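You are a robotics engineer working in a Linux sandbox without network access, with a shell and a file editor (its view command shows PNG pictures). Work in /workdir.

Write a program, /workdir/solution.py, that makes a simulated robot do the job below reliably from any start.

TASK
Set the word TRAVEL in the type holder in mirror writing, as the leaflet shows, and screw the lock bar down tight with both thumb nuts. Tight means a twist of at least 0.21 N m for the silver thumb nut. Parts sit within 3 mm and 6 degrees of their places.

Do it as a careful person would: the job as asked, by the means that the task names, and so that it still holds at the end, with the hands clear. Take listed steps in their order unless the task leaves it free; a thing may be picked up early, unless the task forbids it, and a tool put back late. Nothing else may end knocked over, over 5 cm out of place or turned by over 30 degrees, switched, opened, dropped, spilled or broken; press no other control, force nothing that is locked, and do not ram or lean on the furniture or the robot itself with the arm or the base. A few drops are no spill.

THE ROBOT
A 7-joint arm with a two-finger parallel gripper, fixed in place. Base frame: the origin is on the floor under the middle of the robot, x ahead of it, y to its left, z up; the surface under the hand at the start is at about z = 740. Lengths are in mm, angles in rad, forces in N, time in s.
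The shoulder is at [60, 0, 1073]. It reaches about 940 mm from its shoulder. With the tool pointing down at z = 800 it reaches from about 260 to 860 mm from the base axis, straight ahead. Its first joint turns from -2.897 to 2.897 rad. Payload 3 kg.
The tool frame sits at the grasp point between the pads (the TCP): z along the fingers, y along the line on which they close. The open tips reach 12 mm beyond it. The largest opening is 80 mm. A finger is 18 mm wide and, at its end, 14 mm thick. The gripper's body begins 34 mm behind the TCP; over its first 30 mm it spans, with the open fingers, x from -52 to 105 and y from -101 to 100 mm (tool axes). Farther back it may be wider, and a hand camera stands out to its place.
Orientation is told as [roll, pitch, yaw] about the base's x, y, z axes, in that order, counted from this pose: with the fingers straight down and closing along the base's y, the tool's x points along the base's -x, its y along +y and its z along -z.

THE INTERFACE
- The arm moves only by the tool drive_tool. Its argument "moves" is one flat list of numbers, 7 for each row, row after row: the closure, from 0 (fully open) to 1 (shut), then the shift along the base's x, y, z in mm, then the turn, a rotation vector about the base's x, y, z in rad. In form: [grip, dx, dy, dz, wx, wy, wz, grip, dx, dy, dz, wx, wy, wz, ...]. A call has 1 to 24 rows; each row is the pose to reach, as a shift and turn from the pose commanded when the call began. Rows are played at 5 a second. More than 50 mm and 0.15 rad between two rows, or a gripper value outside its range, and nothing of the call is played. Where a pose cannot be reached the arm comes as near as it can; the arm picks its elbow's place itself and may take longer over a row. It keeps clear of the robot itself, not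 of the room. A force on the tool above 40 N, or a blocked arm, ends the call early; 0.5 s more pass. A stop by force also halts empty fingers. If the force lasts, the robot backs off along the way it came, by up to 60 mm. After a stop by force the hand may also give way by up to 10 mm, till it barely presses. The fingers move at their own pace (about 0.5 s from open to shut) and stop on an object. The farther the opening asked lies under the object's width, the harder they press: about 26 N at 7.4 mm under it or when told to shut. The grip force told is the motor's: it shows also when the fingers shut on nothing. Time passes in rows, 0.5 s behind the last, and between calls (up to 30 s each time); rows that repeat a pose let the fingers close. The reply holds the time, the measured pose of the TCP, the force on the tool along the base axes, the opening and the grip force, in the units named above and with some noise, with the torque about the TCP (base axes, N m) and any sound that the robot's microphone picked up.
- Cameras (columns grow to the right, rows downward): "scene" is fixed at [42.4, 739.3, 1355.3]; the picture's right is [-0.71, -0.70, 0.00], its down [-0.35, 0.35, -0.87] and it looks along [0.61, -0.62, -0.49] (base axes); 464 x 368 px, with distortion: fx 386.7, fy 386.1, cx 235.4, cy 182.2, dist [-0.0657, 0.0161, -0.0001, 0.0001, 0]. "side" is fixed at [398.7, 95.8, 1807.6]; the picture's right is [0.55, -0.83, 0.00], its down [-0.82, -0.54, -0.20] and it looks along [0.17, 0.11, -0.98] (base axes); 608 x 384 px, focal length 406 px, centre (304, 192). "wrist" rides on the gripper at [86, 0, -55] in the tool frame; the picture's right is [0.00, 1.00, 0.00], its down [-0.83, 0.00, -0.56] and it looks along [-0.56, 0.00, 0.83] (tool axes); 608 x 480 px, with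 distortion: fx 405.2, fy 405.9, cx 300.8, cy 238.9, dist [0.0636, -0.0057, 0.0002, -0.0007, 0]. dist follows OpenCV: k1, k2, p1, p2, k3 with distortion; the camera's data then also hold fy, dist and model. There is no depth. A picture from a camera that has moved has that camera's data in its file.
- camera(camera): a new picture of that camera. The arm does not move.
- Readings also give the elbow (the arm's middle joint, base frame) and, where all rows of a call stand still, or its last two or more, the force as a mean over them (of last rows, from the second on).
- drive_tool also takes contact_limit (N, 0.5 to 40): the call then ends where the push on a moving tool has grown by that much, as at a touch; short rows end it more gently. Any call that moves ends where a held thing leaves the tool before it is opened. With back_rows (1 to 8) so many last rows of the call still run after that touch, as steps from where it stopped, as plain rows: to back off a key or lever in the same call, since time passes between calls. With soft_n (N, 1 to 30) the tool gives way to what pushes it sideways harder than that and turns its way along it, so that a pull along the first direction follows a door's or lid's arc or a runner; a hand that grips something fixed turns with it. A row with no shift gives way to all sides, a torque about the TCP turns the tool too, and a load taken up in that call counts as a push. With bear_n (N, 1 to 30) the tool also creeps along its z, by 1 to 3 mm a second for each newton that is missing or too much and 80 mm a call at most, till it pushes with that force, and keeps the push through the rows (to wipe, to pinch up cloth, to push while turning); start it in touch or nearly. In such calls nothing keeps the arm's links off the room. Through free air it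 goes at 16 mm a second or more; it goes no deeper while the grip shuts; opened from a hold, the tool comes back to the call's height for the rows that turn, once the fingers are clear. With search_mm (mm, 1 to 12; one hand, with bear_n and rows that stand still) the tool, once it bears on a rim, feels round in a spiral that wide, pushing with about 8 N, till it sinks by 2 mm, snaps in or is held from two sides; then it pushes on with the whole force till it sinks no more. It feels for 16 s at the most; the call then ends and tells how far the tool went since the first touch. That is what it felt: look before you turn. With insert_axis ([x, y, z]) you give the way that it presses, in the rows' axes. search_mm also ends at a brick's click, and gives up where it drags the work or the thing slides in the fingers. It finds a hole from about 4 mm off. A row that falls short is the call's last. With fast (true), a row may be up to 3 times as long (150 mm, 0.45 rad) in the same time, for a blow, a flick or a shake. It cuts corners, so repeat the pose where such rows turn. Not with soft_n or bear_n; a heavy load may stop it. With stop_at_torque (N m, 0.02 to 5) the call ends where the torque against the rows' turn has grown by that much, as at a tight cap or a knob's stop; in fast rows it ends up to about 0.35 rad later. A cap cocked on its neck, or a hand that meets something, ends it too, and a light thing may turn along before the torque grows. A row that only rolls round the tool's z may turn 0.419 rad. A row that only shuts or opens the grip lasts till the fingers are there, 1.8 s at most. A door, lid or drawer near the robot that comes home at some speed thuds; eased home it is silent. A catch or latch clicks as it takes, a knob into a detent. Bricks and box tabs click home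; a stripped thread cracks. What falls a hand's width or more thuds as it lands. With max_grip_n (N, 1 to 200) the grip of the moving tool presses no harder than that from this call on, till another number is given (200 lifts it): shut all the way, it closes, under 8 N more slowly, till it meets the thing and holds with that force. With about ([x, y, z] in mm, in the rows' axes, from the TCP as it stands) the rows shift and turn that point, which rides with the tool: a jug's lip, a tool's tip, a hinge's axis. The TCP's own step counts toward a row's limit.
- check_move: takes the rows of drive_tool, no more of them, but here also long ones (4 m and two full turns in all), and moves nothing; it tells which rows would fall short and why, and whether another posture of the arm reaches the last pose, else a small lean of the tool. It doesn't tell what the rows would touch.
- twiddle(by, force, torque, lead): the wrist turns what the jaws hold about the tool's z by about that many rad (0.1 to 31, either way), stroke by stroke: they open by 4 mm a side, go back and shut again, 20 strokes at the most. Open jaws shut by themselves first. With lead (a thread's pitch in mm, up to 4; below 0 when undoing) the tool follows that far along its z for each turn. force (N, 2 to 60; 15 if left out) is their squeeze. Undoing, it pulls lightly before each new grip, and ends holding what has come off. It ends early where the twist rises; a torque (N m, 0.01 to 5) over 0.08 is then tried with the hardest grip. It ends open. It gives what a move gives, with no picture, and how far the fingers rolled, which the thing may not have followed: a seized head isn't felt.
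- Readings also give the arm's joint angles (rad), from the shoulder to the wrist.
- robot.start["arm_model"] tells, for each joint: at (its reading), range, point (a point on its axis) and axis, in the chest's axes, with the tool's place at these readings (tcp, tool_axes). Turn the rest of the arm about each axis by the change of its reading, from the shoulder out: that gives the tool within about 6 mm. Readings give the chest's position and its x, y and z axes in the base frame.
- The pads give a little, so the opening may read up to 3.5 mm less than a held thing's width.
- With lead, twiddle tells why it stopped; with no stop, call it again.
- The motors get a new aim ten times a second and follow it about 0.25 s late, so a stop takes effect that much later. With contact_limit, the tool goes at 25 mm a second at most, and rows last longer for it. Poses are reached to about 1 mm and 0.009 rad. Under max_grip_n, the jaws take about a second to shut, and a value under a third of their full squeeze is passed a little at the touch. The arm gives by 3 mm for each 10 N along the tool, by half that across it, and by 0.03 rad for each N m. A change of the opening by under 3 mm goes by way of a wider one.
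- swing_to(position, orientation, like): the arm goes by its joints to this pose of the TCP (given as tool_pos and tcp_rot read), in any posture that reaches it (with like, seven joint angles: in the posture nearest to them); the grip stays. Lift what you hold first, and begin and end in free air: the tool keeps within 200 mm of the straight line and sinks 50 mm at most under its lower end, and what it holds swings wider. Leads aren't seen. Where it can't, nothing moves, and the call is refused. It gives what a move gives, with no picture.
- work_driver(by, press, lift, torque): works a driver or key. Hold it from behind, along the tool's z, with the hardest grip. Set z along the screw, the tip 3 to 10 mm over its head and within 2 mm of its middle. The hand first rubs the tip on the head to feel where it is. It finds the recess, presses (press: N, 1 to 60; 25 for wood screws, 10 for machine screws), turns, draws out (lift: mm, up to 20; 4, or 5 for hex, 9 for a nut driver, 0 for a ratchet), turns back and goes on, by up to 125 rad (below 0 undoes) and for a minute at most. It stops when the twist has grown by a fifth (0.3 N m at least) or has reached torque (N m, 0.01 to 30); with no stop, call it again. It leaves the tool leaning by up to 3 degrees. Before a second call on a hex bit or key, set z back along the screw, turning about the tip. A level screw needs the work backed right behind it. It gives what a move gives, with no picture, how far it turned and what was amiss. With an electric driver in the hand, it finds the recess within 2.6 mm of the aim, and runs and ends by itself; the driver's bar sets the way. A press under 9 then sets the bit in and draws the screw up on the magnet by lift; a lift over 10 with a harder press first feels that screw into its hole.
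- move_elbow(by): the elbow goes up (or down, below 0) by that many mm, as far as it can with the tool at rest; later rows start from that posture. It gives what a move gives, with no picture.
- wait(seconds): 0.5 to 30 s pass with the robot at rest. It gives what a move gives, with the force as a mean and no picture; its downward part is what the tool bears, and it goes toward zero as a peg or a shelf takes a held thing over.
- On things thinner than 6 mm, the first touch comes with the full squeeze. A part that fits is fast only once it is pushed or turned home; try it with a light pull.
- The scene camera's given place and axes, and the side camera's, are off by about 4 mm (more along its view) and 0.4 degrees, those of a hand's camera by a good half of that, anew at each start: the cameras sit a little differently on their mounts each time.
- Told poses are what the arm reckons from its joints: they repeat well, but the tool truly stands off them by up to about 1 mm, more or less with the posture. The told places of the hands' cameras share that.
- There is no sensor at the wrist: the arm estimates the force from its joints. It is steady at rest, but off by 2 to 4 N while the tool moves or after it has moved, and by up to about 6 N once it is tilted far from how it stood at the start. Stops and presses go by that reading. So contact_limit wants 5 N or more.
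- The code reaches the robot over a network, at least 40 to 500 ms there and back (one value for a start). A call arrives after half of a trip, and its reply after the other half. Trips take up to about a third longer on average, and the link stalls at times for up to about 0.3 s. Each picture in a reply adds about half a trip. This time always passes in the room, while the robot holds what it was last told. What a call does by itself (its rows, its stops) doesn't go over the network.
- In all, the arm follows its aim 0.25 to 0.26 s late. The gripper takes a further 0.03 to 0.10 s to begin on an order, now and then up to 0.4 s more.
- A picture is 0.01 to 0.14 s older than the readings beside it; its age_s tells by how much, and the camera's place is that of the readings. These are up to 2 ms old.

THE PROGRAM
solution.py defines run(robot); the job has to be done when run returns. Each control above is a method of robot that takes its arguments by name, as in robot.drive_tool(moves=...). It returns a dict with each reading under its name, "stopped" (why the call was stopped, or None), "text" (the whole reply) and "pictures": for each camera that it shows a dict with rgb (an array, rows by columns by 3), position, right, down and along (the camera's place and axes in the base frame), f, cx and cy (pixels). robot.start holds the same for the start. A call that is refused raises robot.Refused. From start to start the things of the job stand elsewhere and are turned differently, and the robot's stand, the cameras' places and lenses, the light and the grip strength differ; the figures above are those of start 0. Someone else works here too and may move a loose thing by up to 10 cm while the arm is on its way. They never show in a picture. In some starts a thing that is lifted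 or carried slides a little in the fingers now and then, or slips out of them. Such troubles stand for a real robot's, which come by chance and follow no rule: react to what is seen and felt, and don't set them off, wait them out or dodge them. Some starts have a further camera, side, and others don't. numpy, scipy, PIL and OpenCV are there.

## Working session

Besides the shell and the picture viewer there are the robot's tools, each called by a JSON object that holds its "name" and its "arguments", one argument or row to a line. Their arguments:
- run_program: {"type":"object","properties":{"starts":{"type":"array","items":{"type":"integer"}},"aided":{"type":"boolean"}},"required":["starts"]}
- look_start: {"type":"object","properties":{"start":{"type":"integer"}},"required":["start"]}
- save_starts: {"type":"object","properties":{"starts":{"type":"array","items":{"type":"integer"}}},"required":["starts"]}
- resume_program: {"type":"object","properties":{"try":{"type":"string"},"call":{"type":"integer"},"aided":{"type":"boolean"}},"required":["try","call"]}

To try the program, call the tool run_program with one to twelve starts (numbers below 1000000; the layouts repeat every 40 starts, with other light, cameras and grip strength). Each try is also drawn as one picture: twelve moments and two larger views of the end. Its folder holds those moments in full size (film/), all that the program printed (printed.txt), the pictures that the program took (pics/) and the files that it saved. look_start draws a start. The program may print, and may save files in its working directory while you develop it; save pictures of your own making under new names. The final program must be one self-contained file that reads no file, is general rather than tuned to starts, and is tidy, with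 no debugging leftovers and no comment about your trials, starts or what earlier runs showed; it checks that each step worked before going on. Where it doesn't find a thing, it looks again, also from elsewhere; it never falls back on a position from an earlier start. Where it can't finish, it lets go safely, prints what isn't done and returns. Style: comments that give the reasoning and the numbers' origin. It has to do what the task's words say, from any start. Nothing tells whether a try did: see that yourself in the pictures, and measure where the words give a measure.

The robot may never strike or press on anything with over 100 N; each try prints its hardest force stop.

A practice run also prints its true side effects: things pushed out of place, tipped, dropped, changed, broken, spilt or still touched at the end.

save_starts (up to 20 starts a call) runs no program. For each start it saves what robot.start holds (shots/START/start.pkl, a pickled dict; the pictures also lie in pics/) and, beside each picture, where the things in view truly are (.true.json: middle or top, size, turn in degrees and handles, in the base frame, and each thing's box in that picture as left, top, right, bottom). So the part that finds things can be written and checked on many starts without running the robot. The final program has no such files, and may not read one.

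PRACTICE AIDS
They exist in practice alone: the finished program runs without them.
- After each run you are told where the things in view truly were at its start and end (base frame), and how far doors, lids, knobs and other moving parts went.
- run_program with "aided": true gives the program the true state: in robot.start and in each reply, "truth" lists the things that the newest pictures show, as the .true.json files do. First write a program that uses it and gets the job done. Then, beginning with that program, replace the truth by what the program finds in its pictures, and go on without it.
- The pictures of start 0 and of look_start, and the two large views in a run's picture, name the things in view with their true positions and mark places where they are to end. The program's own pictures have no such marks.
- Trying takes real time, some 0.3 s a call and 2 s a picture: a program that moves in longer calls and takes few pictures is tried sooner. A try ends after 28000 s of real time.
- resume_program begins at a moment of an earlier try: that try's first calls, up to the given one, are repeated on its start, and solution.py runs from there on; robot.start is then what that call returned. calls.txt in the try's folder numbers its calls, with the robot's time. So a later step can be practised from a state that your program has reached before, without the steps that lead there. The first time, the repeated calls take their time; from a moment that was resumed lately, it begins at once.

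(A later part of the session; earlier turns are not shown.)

{"name": "run_program", "arguments": {
  "starts": [1024,1025,1026,1027,1028,1029,1030,1031,1032,1033,1034,1035]
}}

```text
start 1024: the program ran to its end; ended at 1428 s after 906 calls; force stops 0; side effects: none; picture: runs/043_start1024/film.png
truly, at the start (base frame, mm): brass letter v type middle [665.0, 390.0, 769.0], turned 28.0 degrees; brass letter e type middle [718.0, 217.0, 769.0], turned 32.0 degrees; brass letter t type middle [594.0, 350.0, 769.0], turned -32.0 degrees; brass letter a type middle [529.0, -74.0, 750.0], turned -155.0 degrees; brass letter l type middle [581.0, -166.0, 769.0], turned -122.0 degrees; brass letter r type middle [784.0, -72.0, 769.0], turned -178.0 degrees; lock bar middle [775.0, 70.0, 765.0], turned -90.0 degrees; silver thumb nut middle [589.0, 28.0, 757.0], turned 128.0 degrees; silver thumb nut middle [825.0, 58.0, 757.0], turned 79.0 degrees; type holder middle [665.0, 70.0, 776.0], turned -90.0 degrees; green project board middle [705.0, 70.0, 751.0], turned -90.0 degrees; brass letter k type middle [635.0, 320.0, 769.0], turned -90.0 degrees; brass letter f type middle [705.0, -120.0, 769.0], turned -90.0 degrees
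truly, at the end (base frame, mm): brass letter v type middle [666.0, 82.0, 783.0], turned -90.0 degrees; brass letter e type middle [665.0, 107.0, 783.0], turned -90.0 degrees; brass letter t type middle [665.0, 9.0, 783.0], turned -90.0 degrees; brass letter a type middle [665.0, 58.0, 783.0], turned -90.0 degrees; brass letter l type middle [665.0, 131.0, 783.0], turned -90.0 degrees; brass letter r type middle [665.0, 33.0, 783.0], turned -90.0 degrees; lock bar middle [665.0, 70.0, 783.0], turned -90.0 degrees; silver thumb nut middle [666.0, -30.0, 793.0], turned -38.0 degrees; silver thumb nut middle [665.0, 170.0, 793.0], turned -25.0 degrees; type holder middle [665.0, 70.0, 776.0], turned -90.0 degrees; green project board middle [705.0, 70.0, 751.0], turned -90.0 degrees; brass letter f type middle [705.0, -120.0, 769.0], turned -90.0 degrees; brass letter k type middle [635.0, 320.0, 769.0], turned -90.0 degrees; journal title leaflet middle [974.0, 137.0, 873.0], turned -91.0 degrees
Looking again, since the hand did not get there (stopped in row 7: the held thing left the tool; the commanded pose is now the measured one).
Looking again, since the hand did not get there (stopped in row 8: the held thing left the tool; the commanded pose is now the measured one).
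Looking again, since the hand did not get there (stopped in row 2: the held thing left the tool; the commanded pose is now the measured one).
A thumb nut is down on the bar and bears a twist of 0.28 N m.
A thumb nut is down on the bar and bears a twist of 0.25 N m.
TRAVEL is set, and both thumb nuts hold the lock bar down tight.

start 1025: the program ran to its end; ended at 1991 s after 1095 calls; force stops 0; side effects: none; picture: runs/043_start1025/film.png
truly, at the start (base frame, mm): brass letter v type middle [583.0, 517.0, 769.0], turned 24.0 degrees; brass letter e type middle [361.0, 602.0, 769.0], turned -135.0 degrees; brass letter t type middle [474.0, 722.0, 769.0], turned 68.0 degrees; brass letter a type middle [486.0, 433.0, 769.0], turned 24.0 degrees; brass letter l type middle [573.0, 323.0, 769.0], turned 106.0 degrees; brass letter r type middle [576.0, 217.0, 750.0], turned 132.0 degrees; lock bar middle [569.0, 597.0, 765.0], turned -45.0 degrees; silver thumb nut middle [267.0, 591.0, 751.0], turned 13.0 degrees; silver thumb nut middle [773.0, 357.0, 757.0], turned 88.0 degrees; brass letter f type middle [654.0, 414.0, 769.0], turned -45.0 degrees; type holder middle [491.0, 520.0, 776.0], turned -45.0 degrees; green project board middle [520.0, 548.0, 751.0], turned -45.0 degrees
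truly, at the end (base frame, mm): brass letter v type middle [482.0, 527.0, 783.0], turned -45.0 degrees; brass letter e type middle [465.0, 544.0, 783.0], turned -45.0 degrees; brass letter t type middle [534.0, 475.0, 783.0], turned -45.0 degrees; brass letter a type middle [499.0, 510.0, 783.0], turned -45.0 degrees; brass letter l type middle [447.0, 561.0, 783.0], turned -45.0 degrees; brass letter r type middle [517.0, 493.0, 783.0], turned -45.0 degrees; lock bar middle [491.0, 518.0, 783.0], turned -45.0 degrees; silver thumb nut middle [561.0, 448.0, 793.0], turned 169.0 degrees; silver thumb nut middle [420.0, 589.0, 793.0], turned 125.0 degrees; type holder middle [491.0, 519.0, 776.0], turned -45.0 degrees; green project board middle [520.0, 548.0, 751.0], turned -45.0 degrees; brass letter f type middle [654.0, 414.0, 769.0], turned -45.0 degrees; brass letter k type middle [294.0, 675.0, 769.0], turned -45.0 degrees; journal title leaflet middle [758.0, 682.0, 873.0], turned -44.0 degrees
Looking again, since the hand did not get there (stopped in row 7: the held thing left the tool; the commanded pose is now the measured one).
Looking again, since the hand did not get there (stopped in row 3: the held thing left the tool; the commanded pose is now the measured one).
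Looking again, since the hand did not get there (stopped in row 7: the held thing left the tool; the commanded pose is now the measured one).
Looking again, since the hand did not get there (stopped in row 19: the held thing left the tool; the commanded pose is now the measured one).
A thumb nut is down on the bar and bears a twist of 0.28 N m.
A thumb nut is down on the bar and bears a twist of 0.28 N m.
TRAVEL is set, and both thumb nuts hold the lock bar down tight.

start 1026: the program ran to its end; ended at 1594 s after 829 calls; force stops 0; side effects: none; picture: runs/043_start1026/film.png
truly, at the start (base frame, mm): brass letter v type middle [734.0, 228.0, 769.0], turned -142.0 degrees; brass letter e type middle [773.0, -186.0, 769.0], turned 49.0 degrees; brass letter t type middle [541.0, -72.0, 769.0], turned -180.0 degrees; brass letter a type middle [692.0, -400.0, 769.0], turned -169.0 degrees; brass letter l type middle [677.0, -6.0, 769.0], turned -112.0 degrees; brass letter r type middle [650.0, -402.0, 769.0], turned 98.0 degrees; lock bar middle [725.0, -80.0, 765.0], turned -90.0 degrees; silver thumb nut middle [547.0, -123.0, 757.0], turned -68.0 degrees; silver thumb nut middle [505.0, -329.0, 749.0], turned -69.0 degrees; brass letter k type middle [585.0, 170.0, 769.0], turned -90.0 degrees; type holder middle [615.0, -80.0, 776.0], turned -90.0 degrees
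truly, at the end (base frame, mm): brass letter v type middle [614.0, -68.0, 783.0], turned -90.0 degrees; brass letter e type middle [614.0, -44.0, 783.0], turned -90.0 degrees; brass letter t type middle [613.0, -141.0, 783.0], turned -90.0 degrees; brass letter a type middle [613.0, -92.0, 783.0], turned -90.0 degrees; brass letter l type middle [613.0, -19.0, 783.0], turned -90.0 degrees; brass letter r type middle [613.0, -117.0, 783.0], turned -90.0 degrees; lock bar middle [613.0, -80.0, 783.0], turned -90.0 degrees; silver thumb nut middle [613.0, -180.0, 793.0], turned 129.0 degrees; silver thumb nut middle [614.0, 20.0, 793.0], turned 54.0 degrees; type holder middle [613.0, -80.0, 776.0], turned -90.0 degrees; green project board middle [655.0, -80.0, 751.0], turned -90.0 degrees; brass letter f type middle [655.0, -270.0, 769.0], turned -90.0 degrees; brass letter k type middle [585.0, 170.0, 769.0], turned -90.0 degrees; journal title leaflet middle [920.0, -62.0, 873.0], turned -88.0 degrees
A thumb nut is down on the bar and bears a twist of 0.28 N m.
A thumb nut is down on the bar and bears a twist of 0.28 N m.
TRAVEL is set, and both thumb nuts hold the lock bar down tight.

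start 1027: the program ran to its end; ended at 1445 s after 879 calls; force stops 0; side effects: none; picture: runs/043_start1027/film.png
truly, at the start (base frame, mm): brass letter v type middle [536.0, 226.0, 769.0], turned -177.0 degrees; brass letter e type middle [769.0, 314.0, 769.0], turned -101.0 degrees; brass letter t type middle [629.0, 497.0, 750.0], turned -8.0 degrees; brass letter a type middle [521.0, 21.0, 769.0], turned 130.0 degrees; brass letter l type middle [537.0, -182.0, 769.0], turned -118.0 degrees; brass letter r type middle [529.0, 125.0, 769.0], turned 179.0 degrees; lock bar middle [725.0, 120.0, 765.0], turned -90.0 degrees; silver thumb nut middle [680.0, 370.0, 757.0], turned -24.0 degrees; silver thumb nut middle [727.0, -201.0, 757.0], turned 108.0 degrees; type holder middle [615.0, 120.0, 776.0], turned -90.0 degrees; green project board middle [655.0, 120.0, 751.0], turned -90.0 degrees; brass letter k type middle [585.0, 370.0, 769.0], turned -90.0 degrees; brass letter f type middle [655.0, -70.0, 769.0], turned -90.0 degrees
truly, at the end (base frame, mm): brass letter v type middle [617.0, 133.0, 783.0], turned -90.0 degrees; brass letter e type middle [617.0, 157.0, 783.0], turned -90.0 degrees; brass letter t type middle [617.0, 59.0, 783.0], turned -91.0 degrees; brass letter a type middle [616.0, 108.0, 783.0], turned -90.0 degrees; brass letter l type middle [617.0, 182.0, 783.0], turned -90.0 degrees; brass letter r type middle [617.0, 84.0, 783.0], turned -90.0 degrees; lock bar middle [617.0, 120.0, 783.0], turned -90.0 degrees; silver thumb nut middle [616.0, 21.0, 793.0], turned 50.0 degrees; silver thumb nut middle [617.0, 221.0, 793.0], turned -33.0 degrees; type holder middle [617.0, 121.0, 776.0],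 turned -90.0 degrees; green project board middle [656.0, 120.0, 751.0], turned -90.0 degrees; brass letter f type middle [656.0, -70.0, 769.0], turned -90.0 degrees; brass letter k type middle [587.0, 370.0, 769.0], turned -90.0 degrees; journal title leaflet middle [919.0, 121.0, 873.0], turned -92.0 degrees
A thumb nut is down on the bar and bears a twist of 0.28 N m.
A thumb nut is down on the bar and bears a twist of 0.28 N m.
TRAVEL is set, and both thumb nuts hold the lock bar down tight.

start 1028: the program ran to its end; ended at 1513 s after 895 calls; force stops 0; side effects: none; picture: runs/043_start1028/film.png
truly, at the start (base frame, mm): brass letter v type middle [468.0, 233.0, 750.0], turned -5.0 degrees; brass letter e type middle [786.0, 153.0, 769.0], turned -3.0 degrees; brass letter t type middle [571.0, 224.0, 769.0], turned 58.0 degrees; brass letter a type middle [677.0, -264.0, 769.0], turned -59.0 degrees; brass letter l type middle [538.0, 93.0, 769.0], turned 51.0 degrees; brass letter r type middle [525.0, 9.0, 769.0], turned -130.0 degrees; lock bar middle [725.0, 70.0, 765.0], turned -90.0 degrees; silver thumb nut middle [579.0, 378.0, 757.0], turned -46.0 degrees; silver thumb nut middle [520.0, -59.0, 757.0], turned 36.0 degrees; brass letter f type middle [655.0, -120.0, 769.0], turned -90.0 degrees; type holder middle [615.0, 70.0, 776.0], turned -90.0 degrees; green project board middle [655.0, 70.0, 751.0], turned -90.0 degrees
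truly, at the end (base frame, mm): brass letter v type middle [614.0, 82.0, 783.0], turned -91.0 degrees; brass letter e type middle [615.0, 106.0, 783.0], turned -91.0 degrees; brass letter t type middle [614.0, 9.0, 783.0], turned -91.0 degrees; brass letter a type middle [614.0, 57.0, 783.0], turned -91.0 degrees; brass letter l type middle [615.0, 131.0, 783.0], turned -91.0 degrees; brass letter r type middle [614.0, 33.0, 783.0], turned -91.0 degrees; lock bar middle [614.0, 69.0, 783.0], turned -90.0 degrees; silver thumb nut middle [613.0, -30.0, 793.0], turned 88.0 degrees; silver thumb nut middle [615.0, 169.0, 793.0], turned -39.0 degrees; type holder middle [614.0, 70.0, 776.0], turned -91.0 degrees; green project board middle [655.0, 70.0, 751.0], turned -90.0 degrees; brass letter f type middle [655.0, -120.0, 769.0], turned -90.0 degrees; brass letter k type middle [585.0, 320.0, 769.0], turned -90.0 degrees; journal title leaflet middle [925.0, 48.0, 873.0], turned -92.0 degrees
Looking again, since the hand did not get there (stopped in row 1: the held thing left the tool; the commanded pose is now the measured one).
A thumb nut is down on the bar and bears a twist of 0.28 N m.
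Looking again, since the nut sits badly in the fingers.
A thumb nut is down on the bar and bears a twist of 0.28 N m.
TRAVEL is set, and both thumb nuts hold the lock bar down tight.

start 1029: the program ran to its end; ended at 1266 s after 755 calls; force stops 0; side effects: none; picture: runs/043_start1029/film.png
truly, at the start (base frame, mm): brass letter v type middle [614.0, 328.0, 769.0], turned 63.0 degrees; brass letter e type middle [533.0, 27.0, 769.0], turned -138.0 degrees; brass letter t type middle [782.0, 282.0, 769.0], turned 11.0 degrees; brass letter a type middle [710.0, -208.0, 769.0], turned -98.0 degrees; brass letter l type middle [530.0, -26.0, 769.0], turned -5.0 degrees; brass letter r type middle [679.0, 92.0, 769.0], turned -147.0 degrees; lock bar middle [725.0, 20.0, 765.0], turned -90.0 degrees; silver thumb nut middle [789.0, 177.0, 757.0], turned 153.0 degrees; silver thumb nut middle [773.0, -129.0, 757.0], turned -99.0 degrees; type holder middle [615.0, 20.0, 776.0], turned -90.0 degrees; brass letter f type middle [655.0, -170.0, 769.0], turned -90.0 degrees; green project board middle [655.0, 20.0, 751.0], turned -90.0 degrees
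truly, at the end (base frame, mm): brass letter v type middle [613.0, 32.0, 783.0], turned -90.0 degrees; brass letter e type middle [614.0, 56.0, 783.0], turned -90.0 degrees; brass letter t type middle [613.0, -41.0, 783.0], turned -90.0 degrees; brass letter a type middle [613.0, 8.0, 783.0], turned -90.0 degrees; brass letter l type middle [614.0, 81.0, 783.0], turned -90.0 degrees; brass letter r type middle [613.0, -17.0, 783.0], turned -90.0 degrees; lock bar middle [613.0, 20.0, 783.0], turned -90.0 degrees; silver thumb nut middle [613.0, -80.0, 793.0], turned -19.0 degrees; silver thumb nut middle [614.0, 120.0, 793.0], turned 155.0 degrees; type holder middle [614.0, 20.0, 776.0], turned -90.0 degrees; green project board middle [655.0, 20.0, 751.0], turned -90.0 degrees; brass letter f type middle [655.0, -170.0, 769.0], turned -90.0 degrees; brass letter k type middle [585.0, 270.0, 769.0], turned -90.0 degrees; journal title leaflet middle [920.0, 20.0, 873.0], turned -90.0 degrees
A thumb nut is down on the bar and bears a twist of 0.28 N m.
A thumb nut is down on the bar and bears a twist of 0.28 N m.
TRAVEL is set, and both thumb nuts hold the lock bar down tight.

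start 1030: the program ran to its end; ended at 1349 s after 857 calls; force stops 0; side effects: none; picture: runs/043_start1030/film.png
truly, at the start (base frame, mm): brass letter v type middle [781.0, 288.0, 769.0], turned -121.0 degrees; brass letter e type middle [571.0, 308.0, 769.0], turned 67.0 degrees; brass letter t type middle [732.0, 214.0, 769.0], turned -109.0 degrees; brass letter a type middle [730.0, -172.0, 769.0], turned 7.0 degrees; brass letter l type middle [537.0, -102.0, 759.0], turned 158.0 degrees; brass letter r type middle [832.0, 144.0, 769.0], turned -139.0 degrees; lock bar middle [775.0, 120.0, 765.0], turned -90.0 degrees; silver thumb nut middle [586.0, 83.0, 757.0], turned 52.0 degrees; silver thumb nut middle [839.0, 34.0, 757.0], turned -63.0 degrees; type holder middle [665.0, 120.0, 776.0], turned -90.0 degrees; green project board middle [705.0, 120.0, 751.0], turned -90.0 degrees; brass letter f type middle [705.0, -70.0, 769.0], turned -90.0 degrees; brass letter k type middle [635.0, 370.0, 769.0], turned -90.0 degrees
truly, at the end (base frame, mm): brass letter v type middle [666.0, 132.0, 783.0], turned -90.0 degrees; brass letter e type middle [666.0, 157.0, 783.0], turned -90.0 degrees; brass letter t type middle [666.0, 59.0, 783.0], turned -90.0 degrees; brass letter a type middle [665.0, 108.0, 783.0], turned -90.0 degrees; brass letter l type middle [666.0, 181.0, 783.0], turned -90.0 degrees; brass letter r type middle [666.0, 83.0, 783.0], turned -90.0 degrees; lock bar middle [666.0, 120.0, 783.0], turned -90.0 degrees; silver thumb nut middle [666.0, 20.0, 793.0], turned -94.0 degrees; silver thumb nut middle [666.0, 220.0, 793.0], turned 157.0 degrees; type holder middle [666.0, 120.0, 776.0], turned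 -90.0 degrees; green project board middle [706.0, 120.0, 751.0], turned -90.0 degrees; brass letter f type middle [706.0, -70.0, 769.0], turned -90.0 degrees; brass letter k type middle [636.0, 370.0, 769.0], turned -90.0 degrees; journal title leaflet middle [973.0, 162.0, 873.0], turned -89.0 degrees
Looking again, since the hand did not get there (stopped in row 7: the held thing left the tool; the commanded pose is now the measured one).
Looking again, since the hand did not get there (stopped in row 2: the held thing left the tool; the commanded pose is now the measured one).
A thumb nut is down on the bar and bears a twist of 0.28 N m.
Looking again, since the hand did not get there (stopped in row 16: the held thing left the tool; the commanded pose is now the measured one).
A thumb nut is down on the bar and bears a twist of 0.25 N m.
TRAVEL is set, and both thumb nuts hold the lock bar down tight.

start 1031: the program ran to its end; ended at 1255 s after 823 calls; force stops 0; side effects: none; picture: runs/043_start1031/film.png
truly, at the start (base frame, mm): brass letter v type middle [599.0, 376.0, 769.0], turned 73.0 degrees; brass letter e type middle [574.0, 272.0, 769.0], turned 69.0 degrees; brass letter t type middle [517.0, 272.0, 769.0], turned -94.0 degrees; brass letter a type middle [530.0, 93.0, 769.0], turned 163.0 degrees; brass letter l type middle [616.0, -209.0, 769.0], turned -95.0 degrees; brass letter r type middle [578.0, -201.0, 769.0], turned 36.0 degrees; lock bar middle [725.0, 70.0, 765.0], turned -90.0 degrees; silver thumb nut middle [783.0, 345.0, 757.0], turned 144.0 degrees; silver thumb nut middle [538.0, -71.0, 757.0], turned 29.0 degrees; type holder middle [615.0, 70.0, 776.0], turned -90.0 degrees; green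 project board middle [655.0, 70.0, 751.0], turned -90.0 degrees; brass letter k type middle [585.0, 320.0, 769.0], turned -90.0 degrees; brass letter f type middle [655.0, -120.0, 769.0], turned -90.0 degrees
truly, at the end (base frame, mm): brass letter v type middle [615.0, 83.0, 783.0], turned -90.0 degrees; brass letter e type middle [616.0, 107.0, 783.0], turned -90.0 degrees; brass letter t type middle [616.0, 9.0, 783.0], turned -90.0 degrees; brass letter a type middle [616.0, 58.0, 783.0], turned -90.0 degrees; brass letter l type middle [615.0, 131.0, 783.0], turned -90.0 degrees; brass letter r type middle [616.0, 34.0, 783.0], turned -90.0 degrees; lock bar middle [615.0, 70.0, 783.0], turned -90.0 degrees; silver thumb nut middle [615.0, 170.0, 793.0], turned 172.0 degrees; silver thumb nut middle [616.0, -30.0, 793.0], turned -123.0 degrees; type holder middle [616.0, 70.0, 776.0], turned -90.0 degrees; green project board middle [656.0, 70.0, 751.0], turned -90.0 degrees; brass letter f type middle [656.0, -120.0, 769.0], turned -90.0 degrees; brass letter k type middle [586.0, 320.0, 769.0], turned -90.0 degrees; journal title leaflet middle [920.0, 92.0, 873.0], turned -89.0 degrees
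Looking again, since the hand did not get there (stopped in row 3: the held thing left the tool; the commanded pose is now the measured one).
A thumb nut is down on the bar and bears a twist of 0.28 N m.
A thumb nut is down on the bar and bears a twist of 0.28 N m.
TRAVEL is set, and both thumb nuts hold the lock bar down tight.

start 1032: the program ran to its end; ended at 1457 s after 935 calls; force stops 0; side effects: none; picture: runs/043_start1032/film.png
truly, at the start (base frame, mm): brass letter v type middle [528.0, 63.0, 750.0], turned 176.0 degrees; brass letter e type middle [748.0, 504.0, 769.0], turned -83.0 degrees; brass letter t type middle [840.0, 321.0, 769.0], turned 36.0 degrees; brass letter a type middle [823.0, 58.0, 769.0], turned -58.0 degrees; brass letter l type middle [615.0, -44.0, 769.0], turned 61.0 degrees; brass letter r type middle [766.0, -94.0, 769.0], turned 7.0 degrees; lock bar middle [775.0, 170.0, 765.0], turned -90.0 degrees; silver thumb nut middle [552.0, 246.0, 749.0], turned -138.0 degrees; silver thumb nut middle [577.0, 131.0, 757.0], turned -125.0 degrees; brass letter k type middle [635.0, 420.0, 769.0], turned -90.0 degrees
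truly, at the end (base frame, mm): brass letter v type middle [665.0, 182.0, 783.0], turned -90.0 degrees; brass letter e type middle [665.0, 207.0, 783.0], turned -90.0 degrees; brass letter t type middle [665.0, 109.0, 783.0], turned -90.0 degrees; brass letter a type middle [665.0, 158.0, 783.0], turned -90.0 degrees; brass letter l type middle [665.0, 231.0, 783.0], turned -90.0 degrees; brass letter r type middle [665.0, 134.0, 783.0], turned -90.0 degrees; lock bar middle [665.0, 170.0, 783.0], turned -90.0 degrees; silver thumb nut middle [665.0, 271.0, 793.0], turned 50.0 degrees; silver thumb nut middle [665.0, 71.0, 793.0], turned 85.0 degrees; type holder middle [665.0, 171.0, 776.0], turned -90.0 degrees; green project board middle [705.0, 170.0, 751.0], turned -90.0 degrees; brass letter f type middle [705.0, -20.0, 769.0], turned -90.0 degrees; brass letter k type middle [635.0, 420.0, 769.0], turned -90.0 degrees; journal title leaflet middle [977.0, 133.0, 873.0], turned -90.0 degrees
A thumb nut is down on the bar and bears a twist of 0.28 N m.
A thumb nut is down on the bar and bears a twist of 0.28 N m.
TRAVEL is set, and both thumb nuts hold the lock bar down tight.

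start 1033: the program ran to its end; ended at 1257 s after 830 calls; force stops 0; side effects: none; picture: runs/043_start1033/film.png
truly, at the start (base frame, mm): brass letter v type middle [775.0, 316.0, 769.0], turned -174.0 degrees; brass letter e type middle [697.0, 388.0, 769.0], turned 62.0 degrees; brass letter t type middle [535.0, 251.0, 769.0], turned -71.0 degrees; brass letter a type middle [600.0, -259.0, 750.0], turned -80.0 degrees; brass letter l type middle [702.0, -188.0, 769.0], turned 162.0 degrees; brass letter r type middle [540.0, -133.0, 769.0], turned -164.0 degrees; lock bar middle [725.0, 120.0, 765.0], turned -90.0 degrees; silver thumb nut middle [780.0, 405.0, 757.0], turned 35.0 degrees; silver thumb nut middle [489.0, 57.0, 747.0], turned -148.0 degrees; type holder middle [615.0, 120.0, 776.0], turned -90.0 degrees; green project board middle [655.0, 120.0, 751.0], turned -90.0 degrees; brass letter k type middle [585.0, 370.0, 769.0], turned -90.0 degrees; brass letter f type middle [655.0, -70.0, 769.0], turned -90.0 degrees
truly, at the end (base frame, mm): brass letter v type middle [614.0, 133.0, 783.0], turned -90.0 degrees; brass letter e type middle [614.0, 157.0, 783.0], turned -90.0 degrees; brass letter t type middle [614.0, 58.0, 783.0], turned -90.0 degrees; brass letter a type middle [614.0, 108.0, 783.0], turned -90.0 degrees; brass letter l type middle [614.0, 181.0, 783.0], turned -90.0 degrees; brass letter r type middle [614.0, 83.0, 783.0], turned -90.0 degrees; lock bar middle [614.0, 121.0, 783.0], turned -90.0 degrees; silver thumb nut middle [614.0, 220.0, 793.0], turned -5.0 degrees; silver thumb nut middle [614.0, 20.0, 793.0], turned 58.0 degrees; type holder middle [614.0, 120.0, 776.0], turned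 -90.0 degrees; green project board middle [654.0, 120.0, 751.0], turned -90.0 degrees; brass letter f type middle [654.0, -70.0, 769.0], turned -90.0 degrees; brass letter k type middle [584.0, 370.0, 769.0], turned -90.0 degrees; journal title leaflet middle [923.0, 58.0, 873.0], turned -89.0 degrees
A thumb nut is down on the bar and bears a twist of 0.28 N m.
A thumb nut is down on the bar and bears a twist of 0.28 N m.
TRAVEL is set, and both thumb nuts hold the lock bar down tight.

start 1034: the program ran to its end; ended at 1823 s after 955 calls; force stops 0; side effects: none; picture: runs/043_start1034/film.png
truly, at the start (base frame, mm): brass letter v type middle [214.0, 675.0, 769.0], turned 10.0 degrees; brass letter e type middle [274.0, 564.0, 759.0], turned 33.0 degrees; brass letter t type middle [354.0, 807.0, 769.0], turned -140.0 degrees; brass letter a type middle [697.0, 444.0, 769.0], turned 141.0 degrees; brass letter l type middle [386.0, 447.0, 759.0], turned -152.0 degrees; brass letter r type middle [506.0, 324.0, 759.0], turned 31.0 degrees; lock bar middle [499.0, 668.0, 765.0], turned -45.0 degrees; silver thumb nut middle [455.0, 647.0, 757.0], turned 36.0 degrees; silver thumb nut middle [641.0, 449.0, 757.0], turned -89.0 degrees; brass letter f type middle [583.0, 484.0, 769.0], turned -45.0 degrees; type holder middle [421.0, 590.0, 776.0], turned -45.0 degrees; green project board middle [449.0, 619.0, 751.0], turned -45.0 degrees
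truly, at the end (base frame, mm): brass letter v type middle [412.0, 597.0, 783.0], turned -45.0 degrees; brass letter e type middle [394.0, 615.0, 783.0], turned -45.0 degrees; brass letter t type middle [464.0, 546.0, 783.0], turned -45.0 degrees; brass letter a type middle [429.0, 580.0, 783.0], turned -45.0 degrees; brass letter l type middle [377.0, 632.0, 783.0], turned -45.0 degrees; brass letter r type middle [446.0, 563.0, 783.0], turned -45.0 degrees; lock bar middle [419.0, 589.0, 783.0], turned -45.0 degrees; silver thumb nut middle [491.0, 518.0, 793.0], turned -117.0 degrees; silver thumb nut middle [349.0, 660.0, 793.0], turned 129.0 degrees; type holder middle [420.0, 589.0, 776.0], turned -45.0 degrees; green project board middle [449.0, 619.0, 751.0], turned -45.0 degrees; brass letter f type middle [584.0, 484.0, 769.0], turned -44.0 degrees; brass letter k type middle [223.0, 746.0, 769.0], turned -45.0 degrees; journal title leaflet middle [651.0, 796.0, 873.0], turned -43.0 degrees
Looking again, since the hand did not get there (stopped in row 1: the held thing left the tool; the commanded pose is now the measured one).
Looking again, since the hand did not get there (stopped in row 18: the held thing left the tool; the commanded pose is now the measured one).
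Looking again, since the hand did not get there (stopped in row 24: the held thing left the tool; the commanded pose is now the measured one).
A thumb nut is down on the bar and bears a twist of 0.25 N m.
A thumb nut is down on the bar and bears a twist of 0.28 N m.
TRAVEL is set, and both thumb nuts hold the lock bar down tight.

start 1035: the program ran to its end; ended at 1308 s after 853 calls; force stops 0; side effects: none; picture: runs/043_start1035/film.png
truly, at the start (base frame, mm): brass letter v type middle [592.0, 381.0, 759.0], turned 23.0 degrees; brass letter e type middle [641.0, 248.0, 769.0], turned -72.0 degrees; brass letter t type middle [639.0, 288.0, 769.0], turned -101.0 degrees; brass letter a type middle [573.0, -102.0, 750.0], turned -81.0 degrees; brass letter l type middle [840.0, -132.0, 769.0], turned 161.0 degrees; brass letter r type middle [784.0, -136.0, 769.0], turned -140.0 degrees; lock bar middle [825.0, 170.0, 765.0], turned -90.0 degrees; silver thumb nut middle [624.0, 149.0, 757.0], turned -173.0 degrees; silver thumb nut middle [872.0, 49.0, 757.0], turned 11.0 degrees; brass letter k type middle [685.0, 420.0, 769.0], turned -90.0 degrees; type holder middle [715.0, 170.0, 776.0], turned -90.0 degrees
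truly, at the end (base frame, mm): brass letter v type middle [717.0, 183.0, 783.0], turned -90.0 degrees; brass letter e type middle [717.0, 207.0, 783.0], turned -90.0 degrees; brass letter t type middle [717.0, 109.0, 783.0], turned -90.0 degrees; brass letter a type middle [717.0, 159.0, 783.0], turned -90.0 degrees; brass letter l type middle [717.0, 232.0, 783.0], turned -90.0 degrees; brass letter r type middle [717.0, 134.0, 783.0], turned -90.0 degrees; lock bar middle [717.0, 170.0, 783.0], turned -90.0 degrees; silver thumb nut middle [717.0, 71.0, 793.0], turned 37.0 degrees; silver thumb nut middle [718.0, 271.0, 793.0], turned 119.0 degrees; type holder middle [717.0, 171.0, 776.0], turned -90.0 degrees; green project board middle [757.0, 171.0, 751.0], turned -90.0 degrees; brass letter f type middle [757.0, -19.0, 769.0], turned -90.0 degrees; brass letter k type middle [688.0, 421.0, 769.0], turned -90.0 degrees; journal title leaflet middle [1028.0, 166.0, 873.0], turned -89.0 degrees
A thumb nut is down on the bar and bears a twist of 0.28 N m.
Looking again, since the nut slipped out of the fingers.
Looking again, since the nut slid sideways between the fingers.
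A thumb nut is down on the bar and bears a twist of 0.28 N m.
TRAVEL is set, and both thumb nuts hold the lock bar down tight.
```

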